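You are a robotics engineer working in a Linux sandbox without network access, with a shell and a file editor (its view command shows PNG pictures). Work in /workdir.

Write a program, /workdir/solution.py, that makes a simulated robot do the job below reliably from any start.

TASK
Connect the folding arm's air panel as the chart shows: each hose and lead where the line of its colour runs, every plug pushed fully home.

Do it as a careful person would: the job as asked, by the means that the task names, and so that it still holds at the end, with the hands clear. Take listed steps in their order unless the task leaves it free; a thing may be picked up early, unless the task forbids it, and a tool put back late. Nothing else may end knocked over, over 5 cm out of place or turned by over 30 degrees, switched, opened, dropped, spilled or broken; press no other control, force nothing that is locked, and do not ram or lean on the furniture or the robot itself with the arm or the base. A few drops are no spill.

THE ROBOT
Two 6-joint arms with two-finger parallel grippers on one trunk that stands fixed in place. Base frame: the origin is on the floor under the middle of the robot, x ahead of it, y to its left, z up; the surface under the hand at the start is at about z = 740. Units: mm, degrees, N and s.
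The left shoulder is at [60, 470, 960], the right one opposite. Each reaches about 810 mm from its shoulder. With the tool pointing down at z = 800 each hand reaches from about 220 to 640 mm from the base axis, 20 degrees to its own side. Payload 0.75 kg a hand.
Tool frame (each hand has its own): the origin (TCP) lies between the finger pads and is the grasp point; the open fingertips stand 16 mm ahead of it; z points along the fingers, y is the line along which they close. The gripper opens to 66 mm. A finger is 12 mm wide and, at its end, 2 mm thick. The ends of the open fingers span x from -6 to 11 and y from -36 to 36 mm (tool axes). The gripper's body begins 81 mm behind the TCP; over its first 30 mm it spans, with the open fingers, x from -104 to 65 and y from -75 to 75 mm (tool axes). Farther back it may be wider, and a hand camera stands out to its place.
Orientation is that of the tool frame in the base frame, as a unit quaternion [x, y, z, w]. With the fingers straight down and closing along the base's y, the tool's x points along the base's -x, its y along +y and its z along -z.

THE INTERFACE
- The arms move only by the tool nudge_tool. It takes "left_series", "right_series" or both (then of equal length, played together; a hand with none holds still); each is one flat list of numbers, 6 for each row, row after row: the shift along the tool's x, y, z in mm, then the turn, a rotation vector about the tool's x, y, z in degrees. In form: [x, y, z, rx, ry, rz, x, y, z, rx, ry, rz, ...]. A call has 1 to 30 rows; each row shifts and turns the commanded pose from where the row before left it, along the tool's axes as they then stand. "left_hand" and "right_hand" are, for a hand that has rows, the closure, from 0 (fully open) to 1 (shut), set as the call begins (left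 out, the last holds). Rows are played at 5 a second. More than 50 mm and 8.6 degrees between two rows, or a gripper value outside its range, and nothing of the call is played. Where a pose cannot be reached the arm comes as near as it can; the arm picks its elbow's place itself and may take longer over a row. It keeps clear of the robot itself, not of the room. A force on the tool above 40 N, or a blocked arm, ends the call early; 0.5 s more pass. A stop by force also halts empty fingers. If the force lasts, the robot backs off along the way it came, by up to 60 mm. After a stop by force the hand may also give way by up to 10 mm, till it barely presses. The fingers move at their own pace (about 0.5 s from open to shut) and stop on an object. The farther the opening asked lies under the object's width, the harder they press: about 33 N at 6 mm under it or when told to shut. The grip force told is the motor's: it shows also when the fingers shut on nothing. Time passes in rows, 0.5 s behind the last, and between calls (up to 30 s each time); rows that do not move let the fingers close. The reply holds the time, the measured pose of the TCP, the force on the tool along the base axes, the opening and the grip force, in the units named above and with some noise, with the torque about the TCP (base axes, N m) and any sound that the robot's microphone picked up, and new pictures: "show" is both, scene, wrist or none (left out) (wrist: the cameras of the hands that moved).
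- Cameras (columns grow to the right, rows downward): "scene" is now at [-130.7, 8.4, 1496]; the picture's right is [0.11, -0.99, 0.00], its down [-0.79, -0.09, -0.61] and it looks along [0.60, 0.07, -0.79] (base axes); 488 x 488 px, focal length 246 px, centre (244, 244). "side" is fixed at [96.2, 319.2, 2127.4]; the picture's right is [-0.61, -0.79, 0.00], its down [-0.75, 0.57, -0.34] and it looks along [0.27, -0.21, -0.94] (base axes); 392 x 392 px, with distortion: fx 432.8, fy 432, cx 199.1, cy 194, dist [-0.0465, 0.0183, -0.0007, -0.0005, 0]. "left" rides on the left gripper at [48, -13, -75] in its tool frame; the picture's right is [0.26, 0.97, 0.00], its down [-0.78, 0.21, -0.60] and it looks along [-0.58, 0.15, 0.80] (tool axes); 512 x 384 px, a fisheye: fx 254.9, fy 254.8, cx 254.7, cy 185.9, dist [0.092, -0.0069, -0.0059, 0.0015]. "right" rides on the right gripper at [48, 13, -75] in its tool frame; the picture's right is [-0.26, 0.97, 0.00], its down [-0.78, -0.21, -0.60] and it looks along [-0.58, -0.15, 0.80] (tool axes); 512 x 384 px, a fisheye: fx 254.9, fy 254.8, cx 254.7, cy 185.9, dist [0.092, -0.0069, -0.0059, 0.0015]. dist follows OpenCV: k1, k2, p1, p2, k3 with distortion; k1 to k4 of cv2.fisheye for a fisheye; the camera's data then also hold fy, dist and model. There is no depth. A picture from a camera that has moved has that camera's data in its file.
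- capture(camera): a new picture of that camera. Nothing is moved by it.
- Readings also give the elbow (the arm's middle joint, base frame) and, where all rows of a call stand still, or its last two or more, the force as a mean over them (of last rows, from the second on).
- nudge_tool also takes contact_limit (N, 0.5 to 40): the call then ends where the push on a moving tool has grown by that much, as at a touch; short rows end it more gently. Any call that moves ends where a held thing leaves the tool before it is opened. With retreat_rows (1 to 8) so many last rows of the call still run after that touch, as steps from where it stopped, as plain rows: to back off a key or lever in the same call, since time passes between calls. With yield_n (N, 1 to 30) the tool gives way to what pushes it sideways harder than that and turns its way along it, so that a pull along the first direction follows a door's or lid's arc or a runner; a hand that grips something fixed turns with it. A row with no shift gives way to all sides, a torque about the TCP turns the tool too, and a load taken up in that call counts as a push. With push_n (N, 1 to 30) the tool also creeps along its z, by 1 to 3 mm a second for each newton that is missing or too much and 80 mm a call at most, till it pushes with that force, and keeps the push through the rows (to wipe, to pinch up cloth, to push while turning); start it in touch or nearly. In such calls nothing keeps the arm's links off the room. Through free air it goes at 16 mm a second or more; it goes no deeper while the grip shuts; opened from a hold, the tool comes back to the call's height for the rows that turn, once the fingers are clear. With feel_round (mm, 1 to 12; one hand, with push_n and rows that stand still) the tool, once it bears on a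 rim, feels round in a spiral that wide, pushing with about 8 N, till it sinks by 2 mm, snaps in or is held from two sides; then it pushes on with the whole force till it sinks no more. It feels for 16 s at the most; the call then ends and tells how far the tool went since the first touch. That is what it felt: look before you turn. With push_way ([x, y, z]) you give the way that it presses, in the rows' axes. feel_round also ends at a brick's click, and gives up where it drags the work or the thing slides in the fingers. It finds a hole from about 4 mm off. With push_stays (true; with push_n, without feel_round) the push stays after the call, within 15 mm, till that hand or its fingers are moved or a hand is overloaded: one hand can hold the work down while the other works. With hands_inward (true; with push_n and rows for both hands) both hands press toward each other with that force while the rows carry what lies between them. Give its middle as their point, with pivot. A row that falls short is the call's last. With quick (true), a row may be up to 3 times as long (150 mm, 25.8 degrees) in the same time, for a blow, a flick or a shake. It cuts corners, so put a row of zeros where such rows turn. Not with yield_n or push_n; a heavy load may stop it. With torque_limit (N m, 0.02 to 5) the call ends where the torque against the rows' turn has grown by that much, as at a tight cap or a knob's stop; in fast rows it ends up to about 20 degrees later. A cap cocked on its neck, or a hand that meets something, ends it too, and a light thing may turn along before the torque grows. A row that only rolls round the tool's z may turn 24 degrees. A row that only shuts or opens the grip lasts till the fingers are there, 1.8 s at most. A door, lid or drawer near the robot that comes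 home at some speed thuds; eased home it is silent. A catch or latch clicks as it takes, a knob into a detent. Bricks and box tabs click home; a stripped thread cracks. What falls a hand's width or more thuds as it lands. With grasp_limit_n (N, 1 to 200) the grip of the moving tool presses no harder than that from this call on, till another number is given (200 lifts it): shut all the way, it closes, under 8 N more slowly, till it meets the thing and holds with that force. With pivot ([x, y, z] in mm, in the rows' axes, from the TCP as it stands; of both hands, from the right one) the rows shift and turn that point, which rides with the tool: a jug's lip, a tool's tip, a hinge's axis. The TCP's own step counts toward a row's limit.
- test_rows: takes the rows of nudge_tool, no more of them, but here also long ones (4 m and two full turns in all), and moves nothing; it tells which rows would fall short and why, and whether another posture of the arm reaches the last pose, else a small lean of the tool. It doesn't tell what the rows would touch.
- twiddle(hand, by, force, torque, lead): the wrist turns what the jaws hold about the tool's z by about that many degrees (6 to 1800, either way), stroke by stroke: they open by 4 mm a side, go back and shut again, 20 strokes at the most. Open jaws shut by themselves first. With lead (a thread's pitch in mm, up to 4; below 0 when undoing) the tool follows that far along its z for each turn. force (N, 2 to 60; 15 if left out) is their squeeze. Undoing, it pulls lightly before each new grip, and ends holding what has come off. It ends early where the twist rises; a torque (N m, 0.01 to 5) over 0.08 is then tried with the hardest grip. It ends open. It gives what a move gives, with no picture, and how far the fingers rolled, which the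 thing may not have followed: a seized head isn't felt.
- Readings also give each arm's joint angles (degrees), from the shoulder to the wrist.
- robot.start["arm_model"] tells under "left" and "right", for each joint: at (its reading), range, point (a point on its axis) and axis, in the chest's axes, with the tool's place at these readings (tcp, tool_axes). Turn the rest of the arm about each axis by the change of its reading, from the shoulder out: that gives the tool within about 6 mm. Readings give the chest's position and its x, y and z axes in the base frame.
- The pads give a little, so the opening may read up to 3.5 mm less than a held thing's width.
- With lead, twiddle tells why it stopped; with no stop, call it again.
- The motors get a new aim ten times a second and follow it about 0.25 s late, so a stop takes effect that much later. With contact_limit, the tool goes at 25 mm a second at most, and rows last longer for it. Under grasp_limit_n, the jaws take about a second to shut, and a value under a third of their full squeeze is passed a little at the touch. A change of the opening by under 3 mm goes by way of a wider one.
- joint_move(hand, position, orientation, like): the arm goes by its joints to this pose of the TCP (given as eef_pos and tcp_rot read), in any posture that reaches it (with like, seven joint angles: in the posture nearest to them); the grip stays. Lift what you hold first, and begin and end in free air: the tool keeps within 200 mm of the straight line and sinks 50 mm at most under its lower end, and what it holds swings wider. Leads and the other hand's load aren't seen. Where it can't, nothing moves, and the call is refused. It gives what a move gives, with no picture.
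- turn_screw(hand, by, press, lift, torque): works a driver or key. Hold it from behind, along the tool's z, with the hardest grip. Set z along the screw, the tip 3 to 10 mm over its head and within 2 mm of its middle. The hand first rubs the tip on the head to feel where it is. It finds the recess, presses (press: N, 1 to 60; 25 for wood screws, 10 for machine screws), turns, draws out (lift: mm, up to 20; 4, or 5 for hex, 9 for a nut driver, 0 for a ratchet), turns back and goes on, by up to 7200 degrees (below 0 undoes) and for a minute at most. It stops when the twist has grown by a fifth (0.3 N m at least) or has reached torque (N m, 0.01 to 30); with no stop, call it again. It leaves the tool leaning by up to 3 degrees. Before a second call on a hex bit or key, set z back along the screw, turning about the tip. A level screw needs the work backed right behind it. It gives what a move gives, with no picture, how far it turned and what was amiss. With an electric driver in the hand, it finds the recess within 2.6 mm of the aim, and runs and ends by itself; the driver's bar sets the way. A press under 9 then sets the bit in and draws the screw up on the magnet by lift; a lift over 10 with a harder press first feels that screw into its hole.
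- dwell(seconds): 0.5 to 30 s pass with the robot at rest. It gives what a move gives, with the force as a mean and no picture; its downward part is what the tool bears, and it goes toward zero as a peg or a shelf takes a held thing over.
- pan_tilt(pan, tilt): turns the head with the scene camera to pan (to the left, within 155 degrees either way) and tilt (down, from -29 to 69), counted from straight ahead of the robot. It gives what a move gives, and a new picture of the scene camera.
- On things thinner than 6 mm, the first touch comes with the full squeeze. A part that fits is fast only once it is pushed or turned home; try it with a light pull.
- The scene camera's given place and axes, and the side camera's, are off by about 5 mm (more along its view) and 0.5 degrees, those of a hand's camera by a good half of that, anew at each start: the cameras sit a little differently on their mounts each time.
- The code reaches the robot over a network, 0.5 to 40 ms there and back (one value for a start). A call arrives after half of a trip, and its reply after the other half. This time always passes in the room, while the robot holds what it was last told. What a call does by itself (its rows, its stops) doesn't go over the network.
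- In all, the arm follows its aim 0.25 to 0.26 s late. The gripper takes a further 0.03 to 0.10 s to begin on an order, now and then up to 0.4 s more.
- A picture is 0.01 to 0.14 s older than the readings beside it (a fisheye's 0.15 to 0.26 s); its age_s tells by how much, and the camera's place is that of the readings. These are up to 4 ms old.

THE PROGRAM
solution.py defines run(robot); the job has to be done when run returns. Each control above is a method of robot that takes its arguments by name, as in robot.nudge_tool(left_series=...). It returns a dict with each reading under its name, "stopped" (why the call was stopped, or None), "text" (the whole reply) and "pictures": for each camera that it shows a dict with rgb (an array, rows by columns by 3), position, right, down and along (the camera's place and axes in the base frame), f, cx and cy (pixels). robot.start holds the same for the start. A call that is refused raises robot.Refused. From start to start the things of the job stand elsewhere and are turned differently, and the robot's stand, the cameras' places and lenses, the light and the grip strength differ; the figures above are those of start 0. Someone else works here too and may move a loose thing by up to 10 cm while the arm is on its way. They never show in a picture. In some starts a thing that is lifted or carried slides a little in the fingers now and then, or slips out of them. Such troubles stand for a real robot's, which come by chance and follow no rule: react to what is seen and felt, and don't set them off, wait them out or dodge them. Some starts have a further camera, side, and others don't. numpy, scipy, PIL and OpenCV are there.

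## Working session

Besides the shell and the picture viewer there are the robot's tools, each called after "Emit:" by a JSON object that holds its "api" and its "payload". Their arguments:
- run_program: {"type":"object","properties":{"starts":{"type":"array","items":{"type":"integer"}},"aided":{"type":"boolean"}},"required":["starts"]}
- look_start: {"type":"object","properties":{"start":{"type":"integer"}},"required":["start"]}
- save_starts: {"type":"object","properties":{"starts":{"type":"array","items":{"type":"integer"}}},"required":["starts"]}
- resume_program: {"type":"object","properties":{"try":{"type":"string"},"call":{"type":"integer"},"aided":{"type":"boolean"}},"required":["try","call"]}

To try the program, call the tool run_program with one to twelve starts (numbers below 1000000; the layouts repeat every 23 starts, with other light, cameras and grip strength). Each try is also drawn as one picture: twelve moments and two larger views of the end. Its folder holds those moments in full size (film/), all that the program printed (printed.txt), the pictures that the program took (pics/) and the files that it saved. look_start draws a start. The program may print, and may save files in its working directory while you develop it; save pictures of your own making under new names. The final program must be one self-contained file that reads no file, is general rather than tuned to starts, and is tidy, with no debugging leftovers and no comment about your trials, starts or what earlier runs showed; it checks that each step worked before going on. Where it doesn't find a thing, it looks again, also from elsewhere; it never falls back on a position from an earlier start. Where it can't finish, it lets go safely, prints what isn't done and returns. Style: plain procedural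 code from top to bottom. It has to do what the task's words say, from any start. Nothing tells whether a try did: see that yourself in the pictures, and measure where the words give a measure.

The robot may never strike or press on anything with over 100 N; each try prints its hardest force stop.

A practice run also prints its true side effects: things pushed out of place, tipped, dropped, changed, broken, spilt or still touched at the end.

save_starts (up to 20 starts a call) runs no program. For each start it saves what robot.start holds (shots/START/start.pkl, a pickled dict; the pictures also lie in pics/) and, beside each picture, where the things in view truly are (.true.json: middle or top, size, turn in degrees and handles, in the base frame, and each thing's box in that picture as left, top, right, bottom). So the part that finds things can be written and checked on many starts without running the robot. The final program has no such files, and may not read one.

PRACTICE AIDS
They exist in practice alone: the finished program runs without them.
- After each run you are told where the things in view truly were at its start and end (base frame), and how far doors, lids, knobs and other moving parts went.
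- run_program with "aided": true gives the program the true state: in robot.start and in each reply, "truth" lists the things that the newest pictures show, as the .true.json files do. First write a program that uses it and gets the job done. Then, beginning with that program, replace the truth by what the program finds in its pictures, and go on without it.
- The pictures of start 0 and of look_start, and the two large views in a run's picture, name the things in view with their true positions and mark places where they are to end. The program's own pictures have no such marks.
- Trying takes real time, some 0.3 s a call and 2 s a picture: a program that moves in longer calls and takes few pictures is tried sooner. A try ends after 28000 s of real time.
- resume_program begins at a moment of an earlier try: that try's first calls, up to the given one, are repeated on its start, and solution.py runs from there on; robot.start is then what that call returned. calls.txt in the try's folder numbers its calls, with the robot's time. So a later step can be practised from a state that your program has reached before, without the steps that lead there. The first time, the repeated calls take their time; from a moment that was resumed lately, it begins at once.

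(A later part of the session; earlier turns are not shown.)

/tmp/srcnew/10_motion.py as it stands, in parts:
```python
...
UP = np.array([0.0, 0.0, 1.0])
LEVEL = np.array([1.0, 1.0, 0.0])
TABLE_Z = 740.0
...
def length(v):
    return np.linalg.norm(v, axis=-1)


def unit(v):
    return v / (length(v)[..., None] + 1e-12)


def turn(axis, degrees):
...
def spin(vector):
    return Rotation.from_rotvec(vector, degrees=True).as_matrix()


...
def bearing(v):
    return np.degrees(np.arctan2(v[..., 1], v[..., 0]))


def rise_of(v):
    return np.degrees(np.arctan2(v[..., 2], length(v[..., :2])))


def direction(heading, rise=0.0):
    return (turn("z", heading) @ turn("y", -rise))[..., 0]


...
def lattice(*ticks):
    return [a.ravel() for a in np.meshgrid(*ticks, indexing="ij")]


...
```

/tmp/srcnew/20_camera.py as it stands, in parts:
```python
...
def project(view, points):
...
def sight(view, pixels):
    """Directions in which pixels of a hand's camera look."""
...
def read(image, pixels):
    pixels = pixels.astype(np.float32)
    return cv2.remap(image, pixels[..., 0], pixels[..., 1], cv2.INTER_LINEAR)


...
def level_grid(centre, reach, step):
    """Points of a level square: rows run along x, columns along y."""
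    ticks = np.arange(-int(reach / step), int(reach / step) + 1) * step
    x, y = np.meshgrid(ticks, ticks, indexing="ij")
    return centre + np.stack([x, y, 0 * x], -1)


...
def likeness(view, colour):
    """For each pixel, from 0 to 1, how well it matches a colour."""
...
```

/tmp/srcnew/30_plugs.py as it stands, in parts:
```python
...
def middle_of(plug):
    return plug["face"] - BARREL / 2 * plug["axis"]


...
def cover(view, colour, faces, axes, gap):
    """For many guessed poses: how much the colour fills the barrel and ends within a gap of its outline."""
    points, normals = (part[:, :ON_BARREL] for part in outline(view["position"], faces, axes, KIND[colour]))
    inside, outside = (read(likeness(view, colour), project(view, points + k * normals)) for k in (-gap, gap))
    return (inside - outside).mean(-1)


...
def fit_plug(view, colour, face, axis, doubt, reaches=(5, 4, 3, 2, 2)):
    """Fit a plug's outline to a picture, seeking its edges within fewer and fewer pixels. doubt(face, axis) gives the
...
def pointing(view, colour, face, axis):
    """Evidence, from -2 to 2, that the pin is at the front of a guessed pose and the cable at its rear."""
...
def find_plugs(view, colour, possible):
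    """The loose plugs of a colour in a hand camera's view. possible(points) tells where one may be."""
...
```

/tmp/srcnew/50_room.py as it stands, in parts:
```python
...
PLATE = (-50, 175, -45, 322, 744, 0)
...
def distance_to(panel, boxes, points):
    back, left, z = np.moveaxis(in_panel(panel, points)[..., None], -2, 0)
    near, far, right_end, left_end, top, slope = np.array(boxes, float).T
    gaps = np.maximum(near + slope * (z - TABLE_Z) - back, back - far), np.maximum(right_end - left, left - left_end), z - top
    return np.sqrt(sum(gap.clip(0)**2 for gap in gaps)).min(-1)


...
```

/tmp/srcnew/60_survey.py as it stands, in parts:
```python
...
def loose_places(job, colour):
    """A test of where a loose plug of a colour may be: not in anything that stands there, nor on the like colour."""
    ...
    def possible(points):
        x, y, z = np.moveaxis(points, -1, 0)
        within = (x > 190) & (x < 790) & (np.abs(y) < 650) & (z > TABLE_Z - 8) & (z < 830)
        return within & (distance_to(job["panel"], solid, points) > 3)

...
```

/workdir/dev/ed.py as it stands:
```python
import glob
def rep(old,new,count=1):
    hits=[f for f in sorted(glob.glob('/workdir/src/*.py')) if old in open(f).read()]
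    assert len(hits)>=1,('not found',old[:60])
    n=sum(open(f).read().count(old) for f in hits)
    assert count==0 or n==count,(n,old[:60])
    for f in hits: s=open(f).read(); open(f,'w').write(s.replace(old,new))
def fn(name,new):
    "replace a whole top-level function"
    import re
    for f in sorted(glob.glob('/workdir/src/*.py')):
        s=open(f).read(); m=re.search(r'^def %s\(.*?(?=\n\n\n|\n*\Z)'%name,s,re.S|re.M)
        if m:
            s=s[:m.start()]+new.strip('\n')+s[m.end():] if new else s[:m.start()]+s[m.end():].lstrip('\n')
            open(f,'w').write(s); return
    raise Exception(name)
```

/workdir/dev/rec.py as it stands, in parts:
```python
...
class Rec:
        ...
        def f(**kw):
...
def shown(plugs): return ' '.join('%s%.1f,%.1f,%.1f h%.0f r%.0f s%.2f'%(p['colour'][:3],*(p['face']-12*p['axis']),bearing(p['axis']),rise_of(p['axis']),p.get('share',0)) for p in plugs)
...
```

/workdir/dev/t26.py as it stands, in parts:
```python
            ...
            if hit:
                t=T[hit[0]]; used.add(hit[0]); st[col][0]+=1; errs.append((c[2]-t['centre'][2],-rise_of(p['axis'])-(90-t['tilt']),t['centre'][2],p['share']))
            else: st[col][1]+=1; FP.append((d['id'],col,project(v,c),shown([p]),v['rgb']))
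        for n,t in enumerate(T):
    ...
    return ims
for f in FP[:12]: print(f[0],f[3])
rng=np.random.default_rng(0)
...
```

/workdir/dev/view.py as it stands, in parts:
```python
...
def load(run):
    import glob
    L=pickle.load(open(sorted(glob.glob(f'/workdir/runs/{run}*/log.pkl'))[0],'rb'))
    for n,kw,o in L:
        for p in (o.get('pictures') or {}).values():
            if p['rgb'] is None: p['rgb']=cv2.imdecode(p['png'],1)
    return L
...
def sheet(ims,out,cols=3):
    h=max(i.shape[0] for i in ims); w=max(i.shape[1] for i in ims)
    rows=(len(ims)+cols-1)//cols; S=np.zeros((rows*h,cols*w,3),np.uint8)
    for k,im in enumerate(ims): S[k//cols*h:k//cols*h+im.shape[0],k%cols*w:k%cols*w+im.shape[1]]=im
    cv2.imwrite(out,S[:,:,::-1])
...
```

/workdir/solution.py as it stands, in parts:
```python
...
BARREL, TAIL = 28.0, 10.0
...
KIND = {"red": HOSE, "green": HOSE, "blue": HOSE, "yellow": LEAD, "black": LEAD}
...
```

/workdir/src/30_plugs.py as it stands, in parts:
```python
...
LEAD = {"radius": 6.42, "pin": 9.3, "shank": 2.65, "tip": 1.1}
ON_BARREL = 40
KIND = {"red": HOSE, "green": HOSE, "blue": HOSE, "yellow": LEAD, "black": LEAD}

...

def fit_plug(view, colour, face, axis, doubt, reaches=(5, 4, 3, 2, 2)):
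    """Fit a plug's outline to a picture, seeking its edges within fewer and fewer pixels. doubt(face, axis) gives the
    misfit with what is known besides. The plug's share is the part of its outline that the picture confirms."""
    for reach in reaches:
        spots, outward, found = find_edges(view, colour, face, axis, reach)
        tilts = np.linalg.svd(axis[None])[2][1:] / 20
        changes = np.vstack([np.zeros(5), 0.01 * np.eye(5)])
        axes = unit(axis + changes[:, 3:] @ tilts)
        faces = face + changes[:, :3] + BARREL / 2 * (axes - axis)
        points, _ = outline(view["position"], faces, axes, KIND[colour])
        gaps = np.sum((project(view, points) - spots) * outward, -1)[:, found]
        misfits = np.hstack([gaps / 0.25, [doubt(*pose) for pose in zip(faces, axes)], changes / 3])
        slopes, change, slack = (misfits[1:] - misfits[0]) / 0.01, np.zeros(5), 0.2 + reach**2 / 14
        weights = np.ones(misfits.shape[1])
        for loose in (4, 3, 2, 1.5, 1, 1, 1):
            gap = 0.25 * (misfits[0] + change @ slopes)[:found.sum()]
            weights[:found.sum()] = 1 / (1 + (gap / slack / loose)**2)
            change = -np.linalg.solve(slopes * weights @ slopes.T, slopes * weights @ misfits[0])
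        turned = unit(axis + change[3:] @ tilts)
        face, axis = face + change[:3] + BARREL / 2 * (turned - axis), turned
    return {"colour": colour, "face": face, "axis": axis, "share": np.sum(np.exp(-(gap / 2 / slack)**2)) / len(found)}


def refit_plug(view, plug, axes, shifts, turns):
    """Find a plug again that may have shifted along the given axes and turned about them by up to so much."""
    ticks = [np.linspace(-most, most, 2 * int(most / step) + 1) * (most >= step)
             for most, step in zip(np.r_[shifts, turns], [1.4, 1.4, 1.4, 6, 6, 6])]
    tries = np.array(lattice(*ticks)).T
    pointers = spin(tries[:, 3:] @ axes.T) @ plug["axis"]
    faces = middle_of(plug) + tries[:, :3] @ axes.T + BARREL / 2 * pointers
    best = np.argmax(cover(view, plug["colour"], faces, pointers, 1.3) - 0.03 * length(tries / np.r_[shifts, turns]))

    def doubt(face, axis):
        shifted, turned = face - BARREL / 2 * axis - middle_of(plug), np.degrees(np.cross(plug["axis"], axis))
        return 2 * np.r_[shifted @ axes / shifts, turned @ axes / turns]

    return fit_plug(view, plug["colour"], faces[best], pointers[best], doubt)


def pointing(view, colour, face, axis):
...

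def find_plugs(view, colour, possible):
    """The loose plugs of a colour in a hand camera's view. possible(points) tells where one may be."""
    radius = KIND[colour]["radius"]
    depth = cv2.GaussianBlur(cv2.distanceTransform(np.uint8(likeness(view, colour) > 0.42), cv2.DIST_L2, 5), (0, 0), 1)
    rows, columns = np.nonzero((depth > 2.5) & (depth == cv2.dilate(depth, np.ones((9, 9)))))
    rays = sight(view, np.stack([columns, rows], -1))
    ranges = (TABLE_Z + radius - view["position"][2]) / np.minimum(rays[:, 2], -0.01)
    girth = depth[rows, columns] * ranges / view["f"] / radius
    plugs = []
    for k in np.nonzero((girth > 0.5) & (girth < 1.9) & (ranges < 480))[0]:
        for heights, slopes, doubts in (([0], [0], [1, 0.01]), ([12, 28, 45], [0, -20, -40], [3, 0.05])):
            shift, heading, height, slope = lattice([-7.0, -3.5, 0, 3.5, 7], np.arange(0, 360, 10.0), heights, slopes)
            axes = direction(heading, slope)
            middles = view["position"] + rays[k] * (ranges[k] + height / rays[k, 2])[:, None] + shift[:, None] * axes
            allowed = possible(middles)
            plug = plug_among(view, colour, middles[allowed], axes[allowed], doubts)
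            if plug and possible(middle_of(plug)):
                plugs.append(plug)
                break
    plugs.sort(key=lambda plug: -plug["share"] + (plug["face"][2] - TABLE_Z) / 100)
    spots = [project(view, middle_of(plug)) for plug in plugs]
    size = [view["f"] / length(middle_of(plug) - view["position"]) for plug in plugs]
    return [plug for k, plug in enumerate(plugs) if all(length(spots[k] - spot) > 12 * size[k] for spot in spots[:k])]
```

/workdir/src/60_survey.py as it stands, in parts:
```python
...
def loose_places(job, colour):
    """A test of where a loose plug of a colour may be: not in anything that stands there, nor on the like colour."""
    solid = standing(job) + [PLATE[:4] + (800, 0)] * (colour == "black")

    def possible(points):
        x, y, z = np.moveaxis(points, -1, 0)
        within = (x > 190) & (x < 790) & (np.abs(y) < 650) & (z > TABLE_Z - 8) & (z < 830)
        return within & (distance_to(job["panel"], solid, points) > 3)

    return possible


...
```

View /workdir/v/s.png

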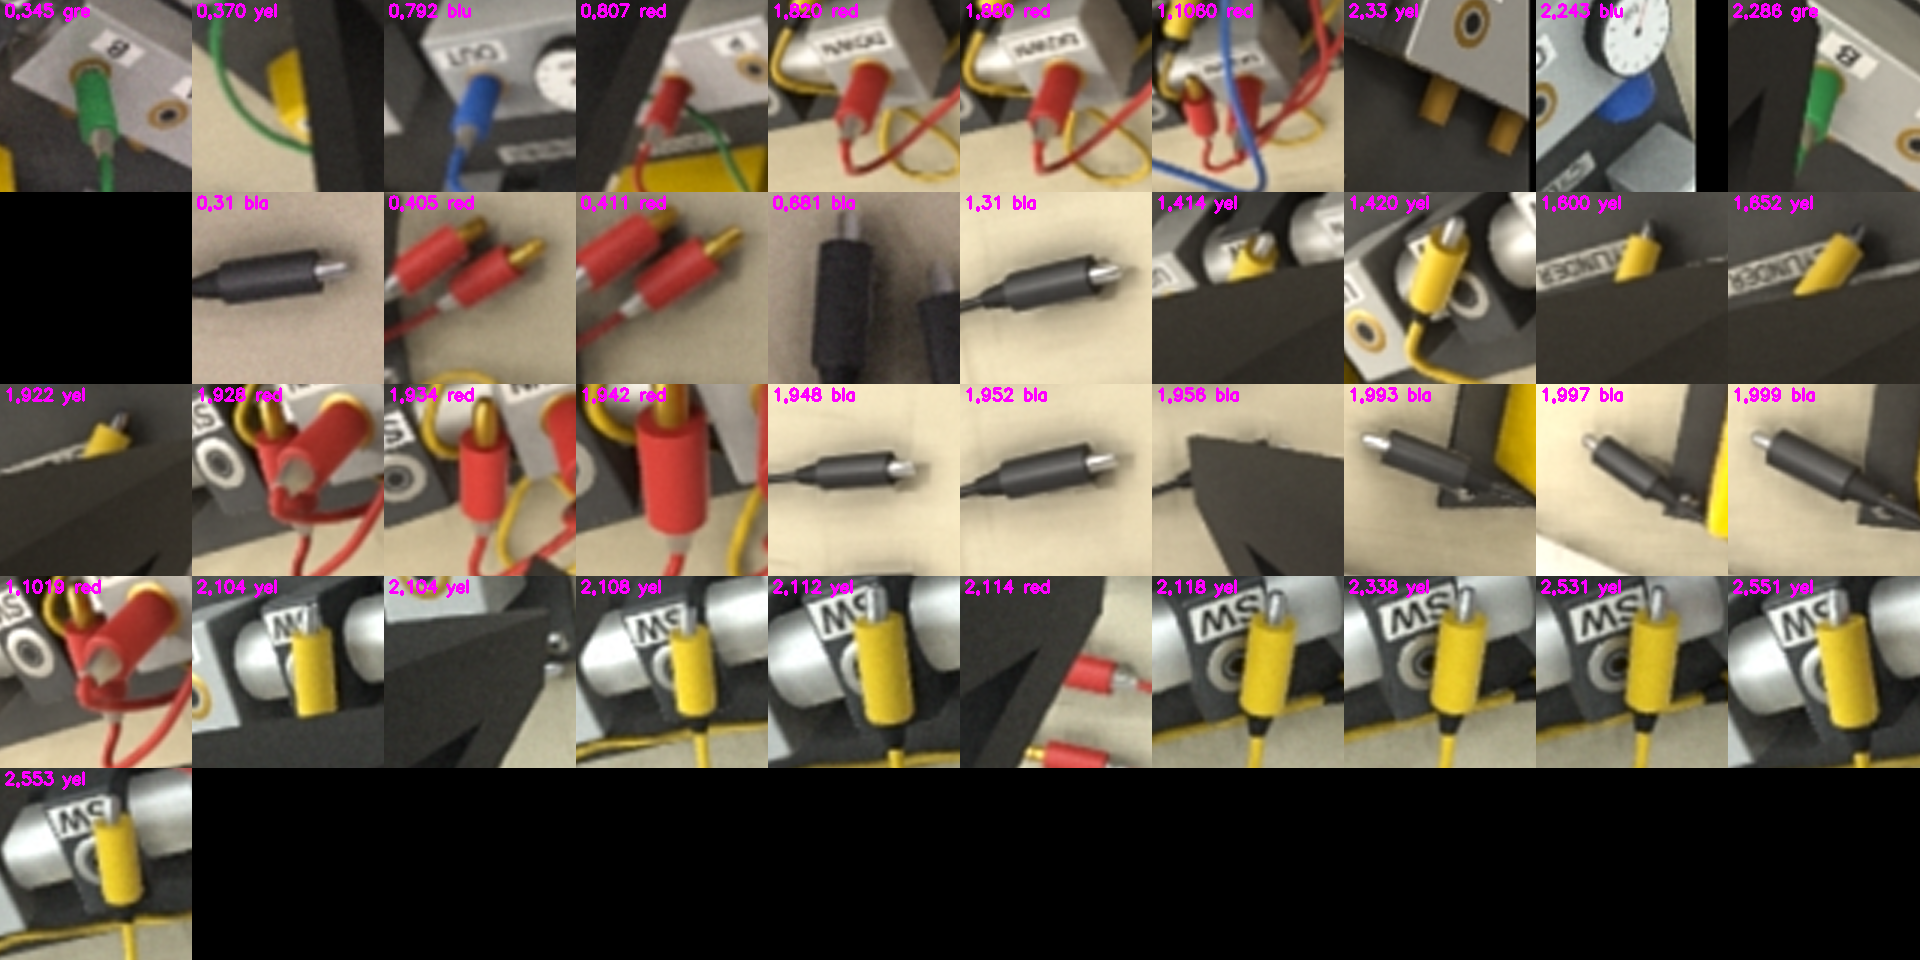

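```bash
cd /workdir/dev; cat > t27.py <<'E'
from tools import *
import tools
D=pickle.load(open('/workdir/v/loose.pkl','rb'))
ims=[]
for id,col in eval(sys.argv[1]):
    d=[d for d in D if d['id'][1:]==id][0]
    v=dict(d['view']); v['rgb']=cv2.imdecode(v['png'],1); v['image']=np.float32(v['rgb']); job=d['job']
    print(id,[(t['centre'],t['tilt']) for t in d['truth'] if t['name'].startswith(col)])
    def pa(view, colour, middles, axes, doubts):
        scores = cover(view, colour, middles + BARREL / 2 * axes, axes, 2.0) if len(middles) else [0]
        if max(scores) < 0.3: return None
        middle, axis = middles[np.argmax(scores)], axes[np.argmax(scores)]
        if pointing(view, colour, middle + BARREL / 2 * axis, axis) < 0: axis = -axis
        plug = fit_plug(view, colour, middle + BARREL / 2 * axis, axis, lambda f, a: np.array([f[2] - BARREL / 2 * a[2] - middle[2], a[2] - axis[2]]) / doubts)
        print('   score %.2f'%max(scores),middle.round(),bearing(axis).round(),rise_of(axis).round(),'->',shown([plug]),'pt %.2f'%pointing(view, colour, plug["face"], plug["axis"]))
    tools.plug_among=pa
    find_plugs(v,col,loose_places(job,col))
    ims+= [v['rgb'][:250],np.uint8(np.dstack([likeness(v,col)]*3)*255)[:250]]
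sheet(ims,'/workdir/v/s.png',4)
E
python3 t27.py "[((0,31),'black'),((1,31),'black'),((1,948),'black'),((1,997),'black'),((0,681),'black'),((0,411),'red'),((2,108),'yellow'),((1,934),'red')]"
```

```text
(0, 31) [([594.0, -192.0, 746.0], 90), ([640.0, -179.0, 746.0], 90)]
   score 0.49 [ 542. -100.  789.] -170.0 20.0 -> bla553.1,-103.4,800.2 h-174 r17 s0.48 pt 1.02
   score 0.42 [ 593. -209.  746.] 110.0 -0.0 -> bla594.4,-205.7,743.0 h111 r1 s0.45 pt 1.31
   score 0.43 [ 589. -206.  754.] 80.0 -40.0 -> bla590.8,-203.9,748.3 h81 r-37 s0.41 pt 0.96
   score 0.30 [600. -91. 746.] 90.0 0.0 -> bla599.0,-87.9,746.3 h92 r0 s0.16 pt 0.00
   score 0.70 [ 572. -100.  791.] 0.0 0.0 -> bla567.9,-103.1,799.6 h1 r-1 s0.48 pt 1.67
   score 0.45 [ 639. -195.  746.] 110.0 -0.0 -> bla640.4,-191.4,744.3 h112 r1 s0.47 pt 1.09
   score 0.47 [ 620. -189.  770.] 70.0 -40.0 -> bla626.7,-189.0,761.9 h85 r-35 s0.41 pt 0.35
   score 0.38 [584. -93. 791.] -90.0 -20.0 -> bla585.2,-92.8,786.9 h-86 r-19 s0.23 pt 0.00
(1, 31) [([554.0, -337.0, 746.0], 90), ([601.0, -327.0, 746.0], 90)]
(1, 948) [([554.0, -337.0, 746.0], 90), ([601.0, -327.0, 746.0], 90)]
   score 0.51 [ 599. -337.  746.] 100.0 -0.0 -> bla596.9,-328.1,746.3 h103 r0 s0.80 pt 1.45
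   score 0.57 [ 592. -334.  763.] -60.0 -40.0 -> bla595.0,-336.3,756.3 h-63 r-26 s0.57 pt -0.22
(1, 997) [([581.0, -195.0, 798.0], 2), ([609.0, -251.0, 752.0], 64)]
   score 0.49 [ 607. -237.  746.] 110.0 0.0 -> bla607.0,-232.9,746.8 h118 r-0 s0.31 pt 0.09
   score 0.54 [ 592. -238.  774.] 100.0 0.0 -> bla595.2,-234.5,771.1 h115 r23 s0.41 pt 0.88
   score 0.55 [ 611. -237.  746.] 90.0 0.0 -> bla616.3,-234.2,745.2 h71 r-0 s0.36 pt 1.13
   score 0.57 [ 587. -236.  791.] 50.0 -40.0 -> bla584.0,-234.9,800.9 h46 r-33 s0.42 pt 1.29
(0, 681) [([579.0, -233.0, 747.0], 90), ([596.0, -257.0, 746.0], 90)]
   score 0.47 [ 590. -131.  787.] -50.0 40.0 -> bla583.9,-128.6,784.8 h-55 r35 s0.28 pt 0.74
   score 0.83 [ 578. -117.  774.] 30.0 -20.0 -> bla579.6,-116.6,774.8 h22 r-16 s0.31 pt 0.97
   score 0.51 [ 575. -235.  746.] 80.0 0.0 -> bla574.8,-231.6,743.3 h79 r-0 s0.35 pt 0.80
   score 0.78 [ 580. -250.  787.] 80.0 -40.0 -> bla579.6,-250.0,790.5 h78 r-42 s0.49 pt 0.99
   score 0.65 [ 589. -257.  746.] 80.0 0.0 -> bla590.4,-256.2,748.0 h75 r-0 s0.79 pt 2.00
   score 0.72 [ 589. -260.  758.] 80.0 0.0 -> bla590.4,-256.6,749.4 h75 r-0 s0.80 pt 2.00
   score 0.73 [ 590. -258.  746.] 70.0 0.0 -> bla590.4,-256.2,748.0 h75 r0 s0.79 pt 2.00
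   score 0.83 [ 590. -264.  772.] 80.0 -40.0 -> bla590.3,-257.5,752.8 h76 r-19 s0.67 pt 1.96
(0, 411) [([569.0, 327.0, 748.0], 90), ([558.0, 307.0, 757.0], 54)]
   score 0.72 [555. 307. 747.] 120.0 0.0 -> red553.1,308.9,749.8 h125 r0 s0.66 pt 2.00
   score 0.79 [550. 309. 764.] 110.0 -40.0 -> red551.8,309.4,754.3 h118 r-37 s0.77 pt 2.00
   score 0.53 [561. 329. 747.] 120.0 -0.0 -> red564.9,329.1,743.4 h125 r-0 s0.54 pt 1.99
   score 0.61 [553. 329. 778.] 130.0 40.0 -> red552.8,329.4,781.2 h137 r51 s0.42 pt 0.17
   score 0.39 [580. 282. 747.] 20.0 0.0 -> red581.2,282.5,748.1 h16 r1 s0.34 pt 0.00
   score 0.36 [576. 283. 759.] 10.0 0.0 -> red584.4,282.0,745.1 h15 r-4 s0.27 pt 0.00
(2, 108) [([579.0, 150.0, 791.0], 90), ([631.0, 205.0, 751.0], 90)]
   score 0.49 [500.  45. 746.] 180.0 0.0 -> yel496.3,44.1,745.2 h179 r-0 s0.29 pt 0.34
   score 0.63 [491.  56. 761.] 130.0 40.0 -> yel493.1,44.6,745.8 h124 r45 s0.54 pt 0.26
   score 0.46 [488.  -3. 746.] 170.0 -0.0 -> yel492.0,-4.7,745.6 h167 r0 s0.19 pt 0.54
   score 0.75 [492.  26. 779.] 100.0 40.0 -> yel493.8,10.0,762.9 h113 r40 s0.43 pt 0.46
   score 0.72 [581. 158. 794.] -170.0 -40.0 -> yel581.0,155.2,784.4 h175 r-36 s0.72 pt 1.31
   score 0.38 [617. 138. 746.] 160.0 -0.0 -> yel609.5,139.4,746.9 h165 r0 s0.32 pt 0.92
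   score 0.85 [581. 159. 794.] 160.0 20.0 -> yel578.7,157.1,790.4 h165 r4 s0.78 pt 1.38
   score 0.89 [633. 213. 746.] 90.0 0.0 -> yel634.6,214.3,746.3 h89 r1 s0.83 pt 1.95
   score 1.00 [605. 216. 794.] 120.0 40.0 -> yel601.7,218.1,798.1 h133 r48 s0.54 pt 0.73
   score 0.66 [ 629. -109.  746.] -70.0 0.0 -> yel625.2,-105.7,746.2 h-72 r-0 s0.30 pt 0.00
   score 0.80 [602. -49. 791.] -70.0 0.0 -> yel608.2,-70.8,780.3 h-72 r8 s0.35 pt 0.56
(1, 934) [([580.0, 100.0, 796.0], 1), ([588.0, 70.0, 784.0], 90)]
   score 0.36 [589. 159. 747.] 160.0 -0.0 -> red589.1,156.0,748.1 h161 r-0 s0.35 pt 0.54
   score 0.38 [561. 154. 773.] 170.0 -20.0 -> red561.0,157.2,769.8 h-178 r-19 s0.35 pt 0.00
   score 0.39 [606. 151. 747.] 140.0 0.0 -> red607.4,148.2,747.3 h143 r-0 s0.42 pt -0.30
   score 0.38 [593. 147. 764.] 100.0 -40.0 -> red610.7,151.8,741.1 h89 r-55 s0.46 pt 0.00
   score 0.57 [613. 103. 747.] 170.0 0.0 -> red609.0,104.3,748.6 h162 r-0 s0.27 pt 0.61
   score 0.65 [618. 138. 747.] 130.0 -0.0 -> red616.9,142.9,744.3 h126 r0 s0.48 pt 0.91
   score 0.65 [607. 134. 762.] -30.0 -20.0 -> red621.9,135.7,744.6 h-43 r-20 s0.43 pt -0.31
   score 0.56 [620.  65. 747.] 170.0 -0.0 -> red619.4,64.5,745.3 h176 r2 s0.45 pt -0.68
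   score 0.95 [581.  72. 792.] 160.0 20.0 -> red576.8,74.5,791.1 h161 r12 s0.57 pt 1.35
   score 0.45 [652.  92. 747.] 100.0 0.0 -> red648.9,91.4,749.5 h110 r-0 s0.42 pt -0.38
   score 0.64 [635.  97. 764.] -10.0 -40.0 -> red642.1,96.8,754.3 h-3 r-44 s0.51 pt 0.00
```

View /workdir/v/s.png

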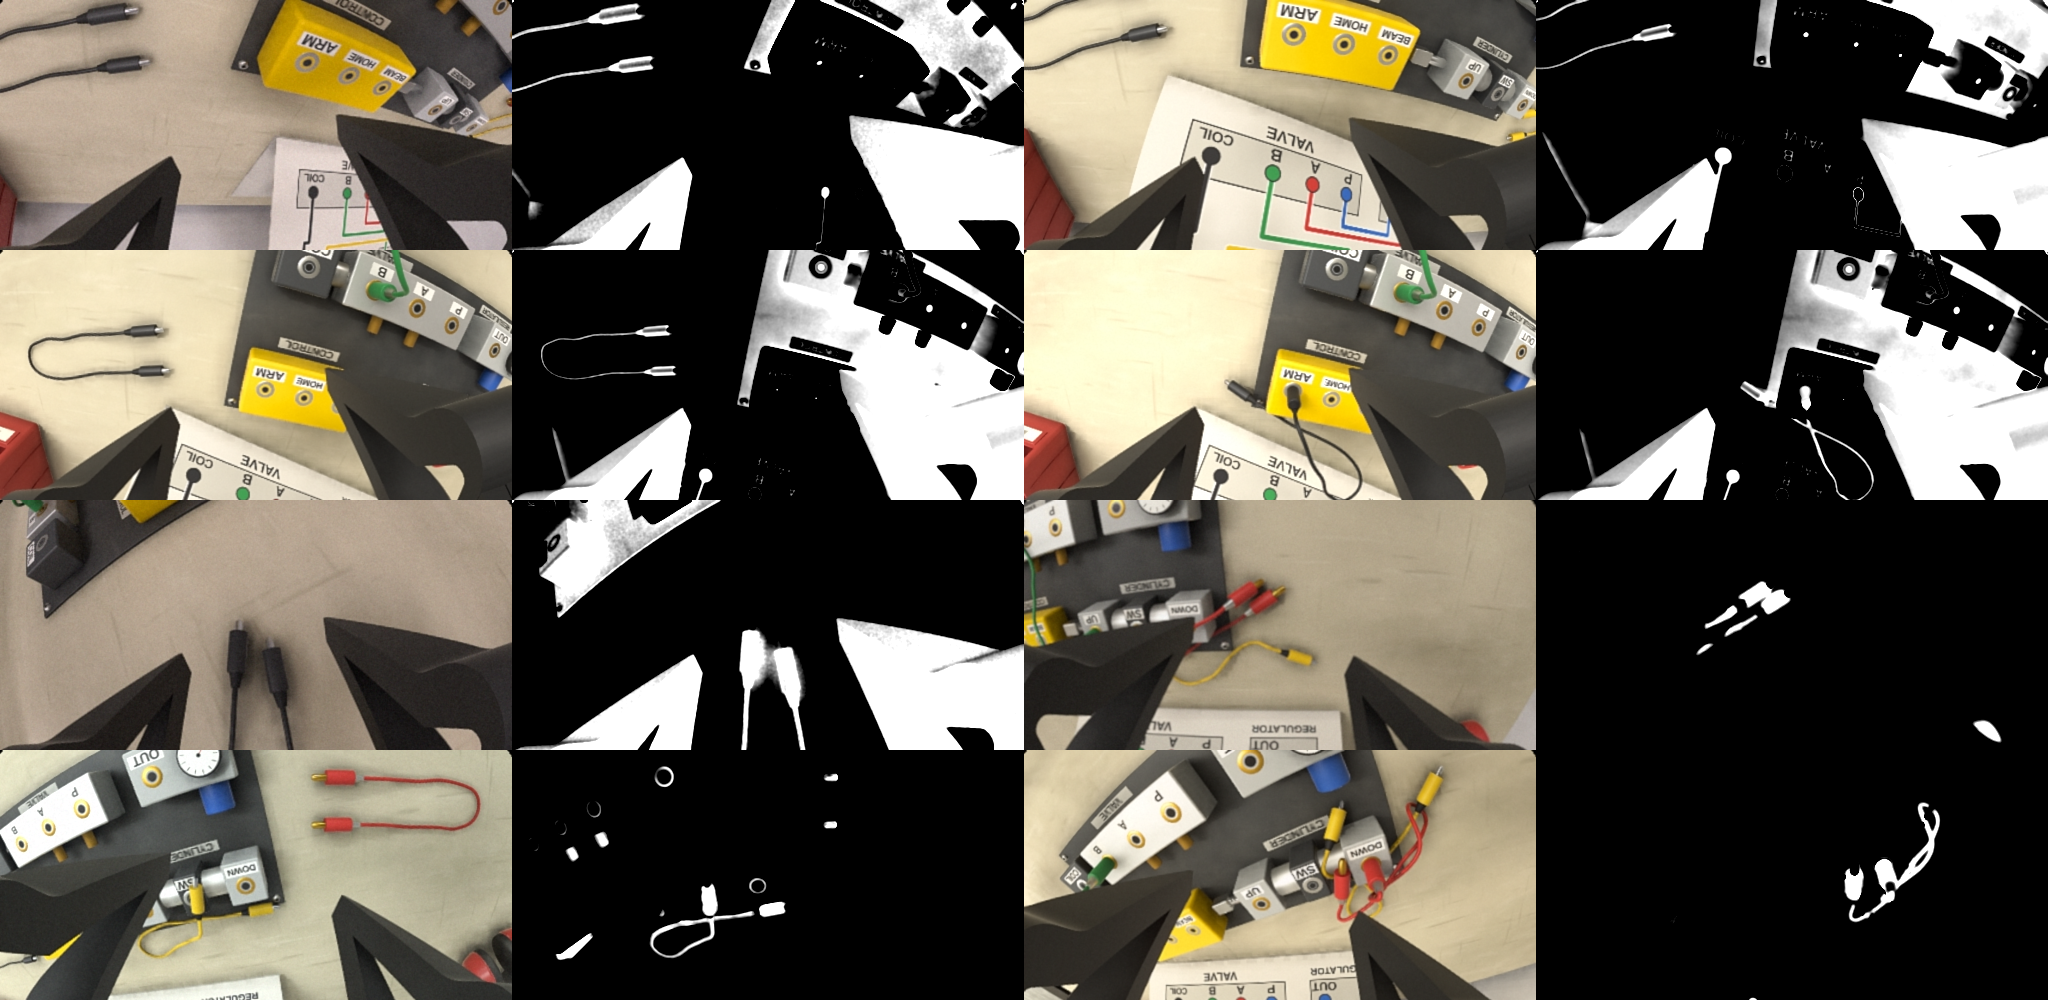

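```bash
cd /workdir/dev; cat > e.py <<'E'
from ed import *
fn('refit_plug','''
def refit_plug(view, plug, axes, shifts, turns):
    """Find a plug again that may have shifted along the given axes and turned about them by up to so much."""
    ticks = [np.linspace(-most, most, 2 * int(most / step) + 1) * (most >= step)
             for most, step in zip(np.r_[shifts, turns], [1.5, 1.5, 1.5, 6, 6, 6])]
    tries = np.array(lattice(*ticks)).T
    pointers = spin(tries[:, 3:] @ axes.T) @ plug["axis"]
    faces = middle_of(plug) + tries[:, :3] @ axes.T + BARREL / 2 * pointers
    best = np.argmax(cover(view, plug["colour"], faces, pointers, 1.3) - 0.03 * length(tries / np.r_[shifts, turns]))

    def doubt(face, axis):
        shifted, turned = face - BARREL / 2 * axis - middle_of(plug), np.degrees(np.cross(plug["axis"], axis))
        return 2 * np.r_[shifted @ axes / shifts, turned @ axes / turns]

    return fit_plug(view, plug["colour"], faces[best], pointers[best], doubt)
''')
rep('reaches=(5, 4, 3, 2, 2)','reaches=(4, 3, 2, 1.5, 1, 1)')
fn('plug_among','''
def own_axes(axis):
    """Axes along a lying plug, across it and above it."""
    return turn("z", bearing(axis)) @ turn("y", -rise_of(axis))


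def merit(view, plug):
    """How surely a fitted plug is one: above 1 for a clear one."""
    colour, face, axis = plug["colour"], plug["face"], plug["axis"]
    filled = cover(view, colour, face[None], axis[None], 1.5)[0]
    return plug["share"] + 0.6 * min(filled, 0.7) + 0.15 * min(pointing(view, colour, face, axis), 1.2)


def plug_among(view, colour, middles, axes, raised):
    """The plug that fits the best of many guessed poses, with its merit."""
    scores = cover(view, colour, middles + BARREL / 2 * axes, axes, 2.0) if len(middles) else [0]
    if max(scores) < 0.3:
        return {"merit": 0}
    middle, axis = middles[np.argmax(scores)], axes[np.argmax(scores)]
    if pointing(view, colour, middle + BARREL / 2 * axis, axis) < 0:
        axis = -axis
    guess = {"colour": colour, "face": middle + BARREL / 2 * axis, "axis": axis}
    plug = refit_plug(view, guess, own_axes(axis), np.array([6, 4.5, 3 if raised else 1.4]), np.array([1, 12 if raised else 3, 12]))
    return dict(plug, merit=merit(view, plug) - 0.06 * raised)
''')
fn('find_plugs','''
def find_plugs(view, colour, possible):
    """The loose plugs of a colour in a hand camera's view. possible(points, eye) tells where one may be seen."""
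    radius, eye = KIND[colour]["radius"], view["position"]
    mask = cv2.morphologyEx(np.uint8(likeness(view, colour) > 0.42), cv2.MORPH_CLOSE, np.ones((4, 4)))
    depth = cv2.GaussianBlur(cv2.distanceTransform(mask, cv2.DIST_L2, 5), (0, 0), 1)
    rows, columns = np.nonzero((depth > 2.5) & (depth == cv2.dilate(depth, np.ones((9, 9)))))
    rays = sight(view, np.stack([columns, rows], -1))
    ranges = (TABLE_Z + radius - eye[2]) / np.minimum(rays[:, 2], -0.01)
    girth = depth[rows, columns] * ranges / view["f"] / radius
    plugs = []
    for k in np.nonzero((girth > 0.5) & (girth < 1.9) & (ranges < 480))[0]:
        for heights, slopes in (([0], [0]), ([5, 12], [-18, -36]), ([25, 45], [0, -20, -40])):
            shift, heading, height, slope = lattice([-8.0, -4, 0, 4, 8], np.arange(0, 360, 10.0), heights, slopes)
            axes = direction(heading, slope)
            middles = eye + rays[k] * (ranges[k] + height / rays[k, 2])[:, None] + shift[:, None] * axes
            allowed = possible(middles, eye)
            plug = plug_among(view, colour, middles[allowed], axes[allowed], heights[0] > 0)
            if plug["merit"] > MERIT and possible(middle_of(plug), eye):
                plugs.append(plug)
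    plugs.sort(key=lambda plug: -plug["merit"])
    rays = [unit(middle_of(plug) - eye) for plug in plugs]
    return [plug for k, plug in enumerate(plugs) if all(length(np.cross(middle_of(plug) - eye, ray)) > 12 for ray in rays[:k])]
''')
rep('ON_BARREL = 40','ON_BARREL = 40\nMERIT = 0.8')
rep('''    def possible(points):
        x, y, z = np.moveaxis(points, -1, 0)
        within = (x > 190) & (x < 790) & (np.abs(y) < 650) & (z > TABLE_Z - 8) & (z < 830)
        return within & (distance_to(job["panel"], solid, points) > 3)
''','''    def possible(points, eye):
        x, y, z = np.moveaxis(points, -1, 0)
        within = (x > 190) & (x < 790) & (np.abs(y) < 650) & (z > TABLE_Z - 8) & (z < 830)
        sight_line = points[..., None, :] + np.arange(0, 100, 10)[:, None] * unit(eye - points)[..., None, :]
        return within & (distance_to(job["panel"], solid, sight_line).min(-1) > 0)
''')
rep('''+ [PLATE[:4] + (800, 0)] * (colour == "black")''','''+ [PLATE[:4] + (750, 0)] * (colour == "black")''')
E
python3 e.py; sed -i "s/p\['share'\]))/p['merit']))/; s/shown(\[p\]),v/shown([p])+' m%.2f'%p['merit'],v/; s/FP\[:12\]/FP[:20]/; s/^for f in FP/FP.sort(key=lambda f:-float(f[3][-4:])); print(len(FP))\nfor f in FP/" t26.py; python3 t26.py
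```

```text
{'red': [72, 19, 4], 'green': [52, 3, 0], 'blue': [49, 3, 0], 'yellow': [120, 17, 7], 'black': [81, 83, 4]} 162 444
flat: dz [-4.62  0.28  1.09 14.44] dslope [-26.85   0.01   1.88  15.03] share [0.83 0.95 1.29]
raised 42 [-8.83 -2.38 -0.15  1.76  5.24]
125
(12, 1, 820) red572.3,105.9,798.4 h138 r-1 s0.64 m1.13
(12, 1, 880) red573.5,104.3,794.5 h139 r23 s0.66 m1.10
(12, 2, 144) bla426.5,-5.7,791.0 h-90 r-6 s0.54 m1.08
(12, 1, 948) bla421.2,-90.6,788.3 h-91 r-9 s0.53 m1.07
(12, 1, 997) bla420.5,-90.0,788.6 h-91 r-8 s0.53 m1.07
(12, 2, 352) bla425.2,-1.0,788.3 h-93 r-23 s0.52 m1.06
(12, 0, 767) gre569.2,144.9,795.7 h146 r17 s0.60 m1.05
(12, 1, 1060) red543.1,161.3,793.0 h157 r37 s0.66 m1.05
(12, 2, 539) bla478.4,0.1,799.1 h46 r-40 s0.69 m1.05
(12, 1, 26) bla413.1,-59.8,754.0 h-100 r-37 s0.53 m1.04
(12, 0, 465) yel573.8,205.7,796.0 h108 r22 s0.53 m1.03
(12, 0, 792) blu449.9,207.1,794.4 h141 r20 s0.60 m1.02
(12, 0, 807) bla494.0,203.6,771.9 h-91 r1 s0.62 m1.02
(12, 1, 989) gre450.5,-137.7,795.2 h-88 r24 s0.53 m1.02
(12, 2, 553) red462.4,36.0,795.9 h86 r29 s0.60 m1.02
(12, 0, 465) red573.0,260.7,796.9 h114 r32 s0.58 m1.00
(12, 1, 422) yel666.5,54.4,778.7 h79 r49 s0.58 m0.99
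(12, 2, 118) bla580.1,122.7,795.1 h-56 r-37 s0.53 m0.99
(12, 2, 555) bla552.9,238.1,793.1 h-1 r-1 s0.45 m0.99
(12, 2, 553) red637.5,193.2,747.3 h-27 r1 s0.52 m0.98
```

View /workdir/v/s.png

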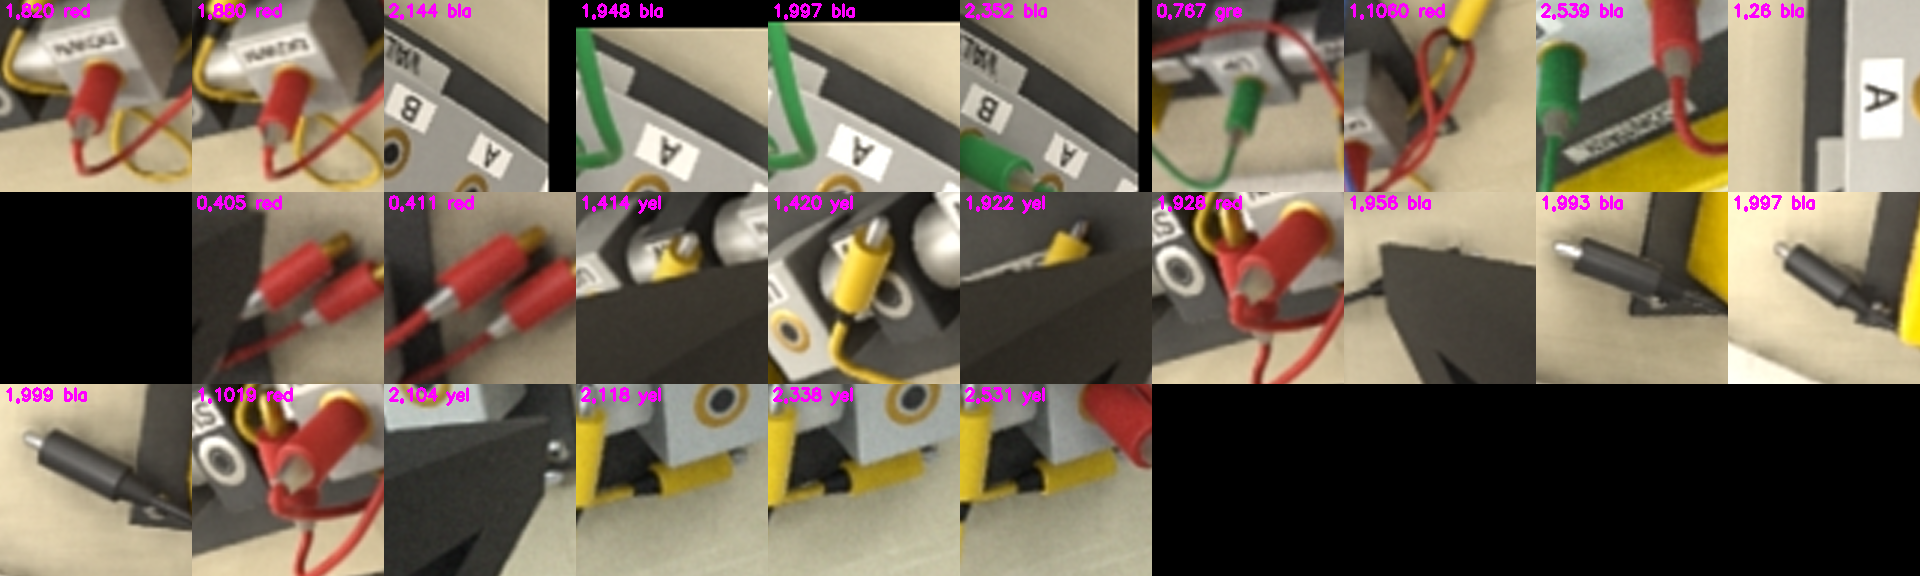

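```bash
cd /workdir/dev; cat > e.py <<'E'
from ed import *
fn('find_plugs','''
def find_bars(view, colour):
    """The places on the table and the headings at which a view shows a bar of a colour as thick as a plug."""
    radius = KIND[colour]["radius"]
    grid = level_grid(view["position"] * LEVEL + (TABLE_Z + radius) * UP, 360, 2)
    top = read(likeness(view, colour), project(view, grid))
    headings, scores = np.arange(0, 180, 15.0), []
    for heading in headings:
        along, across, _ = np.moveaxis(level_grid(np.zeros(3), 20, 2) @ turn("z", heading), -1, 0)
        strips = [(np.abs(along) < 12) & (np.abs(across - at) < width)
                  for at, width in ((0, radius - 1), (radius + 5, 2), (-radius - 5, 2))]
        inside, *sides = (cv2.filter2D(top, -1, strip / strip.sum()) for strip in strips)
        scores.append(inside - 0.7 * np.maximum(*sides) - 0.3 * np.minimum(*sides))
    best = cv2.GaussianBlur(np.max(scores, axis=0), (0, 0), 1)
    peaks = (best > 0.38) & (best == cv2.dilate(best, np.ones((9, 9))))
    return zip(grid[peaks], headings[np.argmax(scores, axis=0)[peaks]])


def find_plugs(view, colour, possible):
    """The loose plugs of a colour in a hand camera's view. possible(points, eye) tells where one may be seen."""
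    eye, plugs = view["position"], []
    for place, seen_heading in find_bars(view, colour):
        for heights, slopes in (([0], [0]), ([5, 12], [-18, -36]), ([25, 45], [0, -20, -40])):
            shift, heading, height, slope = lattice([-6.0, 0, 6], np.r_[-24:25:12, 156:205:12], heights, slopes)
            axes = direction(seen_heading + heading, slope)
            middles = place + (eye - place) / (eye - place)[2] * height[:, None] + shift[:, None] * axes
            allowed = possible(middles, eye)
            plug = plug_among(view, colour, middles[allowed], axes[allowed], heights[0] > 0)
            if plug["merit"] > MERIT and possible(middle_of(plug), eye):
                plugs.append(plug)
    plugs.sort(key=lambda plug: -plug["merit"])
    rays = [unit(middle_of(plug) - eye) for plug in plugs]
    return [plug for k, plug in enumerate(plugs) if all(length(np.cross(middle_of(plug) - eye, ray)) > 12 for ray in rays[:k])]
''')
rep('''+ [PLATE[:4] + (750, 0)] * (colour == "black")''','''+ [(-45, 140, -25, 322, 810, 0)] * (colour == "black")''')
rep('''    return plug["share"] + 0.6 * min(filled, 0.7) + 0.15 * min(pointing(view, colour, face, axis), 1.2)''','''    return plug["share"] + 0.4 * min(filled, 0.7) + 0.15 * min(pointing(view, colour, face, axis), 1.2)''')
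E
python3 e.py; cat >> t26.py <<'E'
fm=np.array([float(f[3][-4:]) for f in FP])
for th in (0.8,0.85,0.9,0.95,1.0,1.05): print(th,(e[:,3]>th).sum(),(fm>th).sum(),'flat wrong',((e[:,3]>th)&fl&((np.abs(e[:,0])>6)|(np.abs(e[:,1])>10))).sum())
E
sed -i 's/FP\[:20\]/FP[:8]/' t26.py; python3 t26.py
```

```text
{'red': [71, 9, 3], 'green': [52, 4, 0], 'blue': [50, 1, 0], 'yellow': [98, 4, 10], 'black': [89, 8, 1]} 162 515
flat: dz [-4.44  0.33  1.02  9.51] dslope [-14.79   0.03   1.76   5.82] share [0.83 0.92 1.16]
raised 37 [-4.28 -3.14 -0.67  3.11  8.97]
26
(12, 0, 407) yel573.1,204.5,797.0 h118 r21 s0.59 m0.96
(12, 1, 880) red574.0,103.8,793.7 h139 r23 s0.65 m0.95
(12, 1, 1033) red567.8,107.3,795.9 h-31 r-56 s0.59 m0.93
(12, 2, 567) red573.0,213.5,796.5 h151 r20 s0.60 m0.93
(12, 0, 807) blu450.0,207.5,795.3 h145 r21 s0.63 m0.92
(12, 1, 459) gre445.0,-132.7,798.0 h-142 r17 s0.58 m0.89
(12, 1, 820) red575.0,103.6,793.7 h138 r1 s0.54 m0.89
(12, 1, 954) gre446.1,-136.6,792.8 h-112 r18 s0.56 m0.89
0.8 360 24 flat wrong 21
0.85 345 11 flat wrong 17
0.9 333 5 flat wrong 15
0.95 317 1 flat wrong 14
1.0 295 0 flat wrong 12
1.05 276 0 flat wrong 8
```

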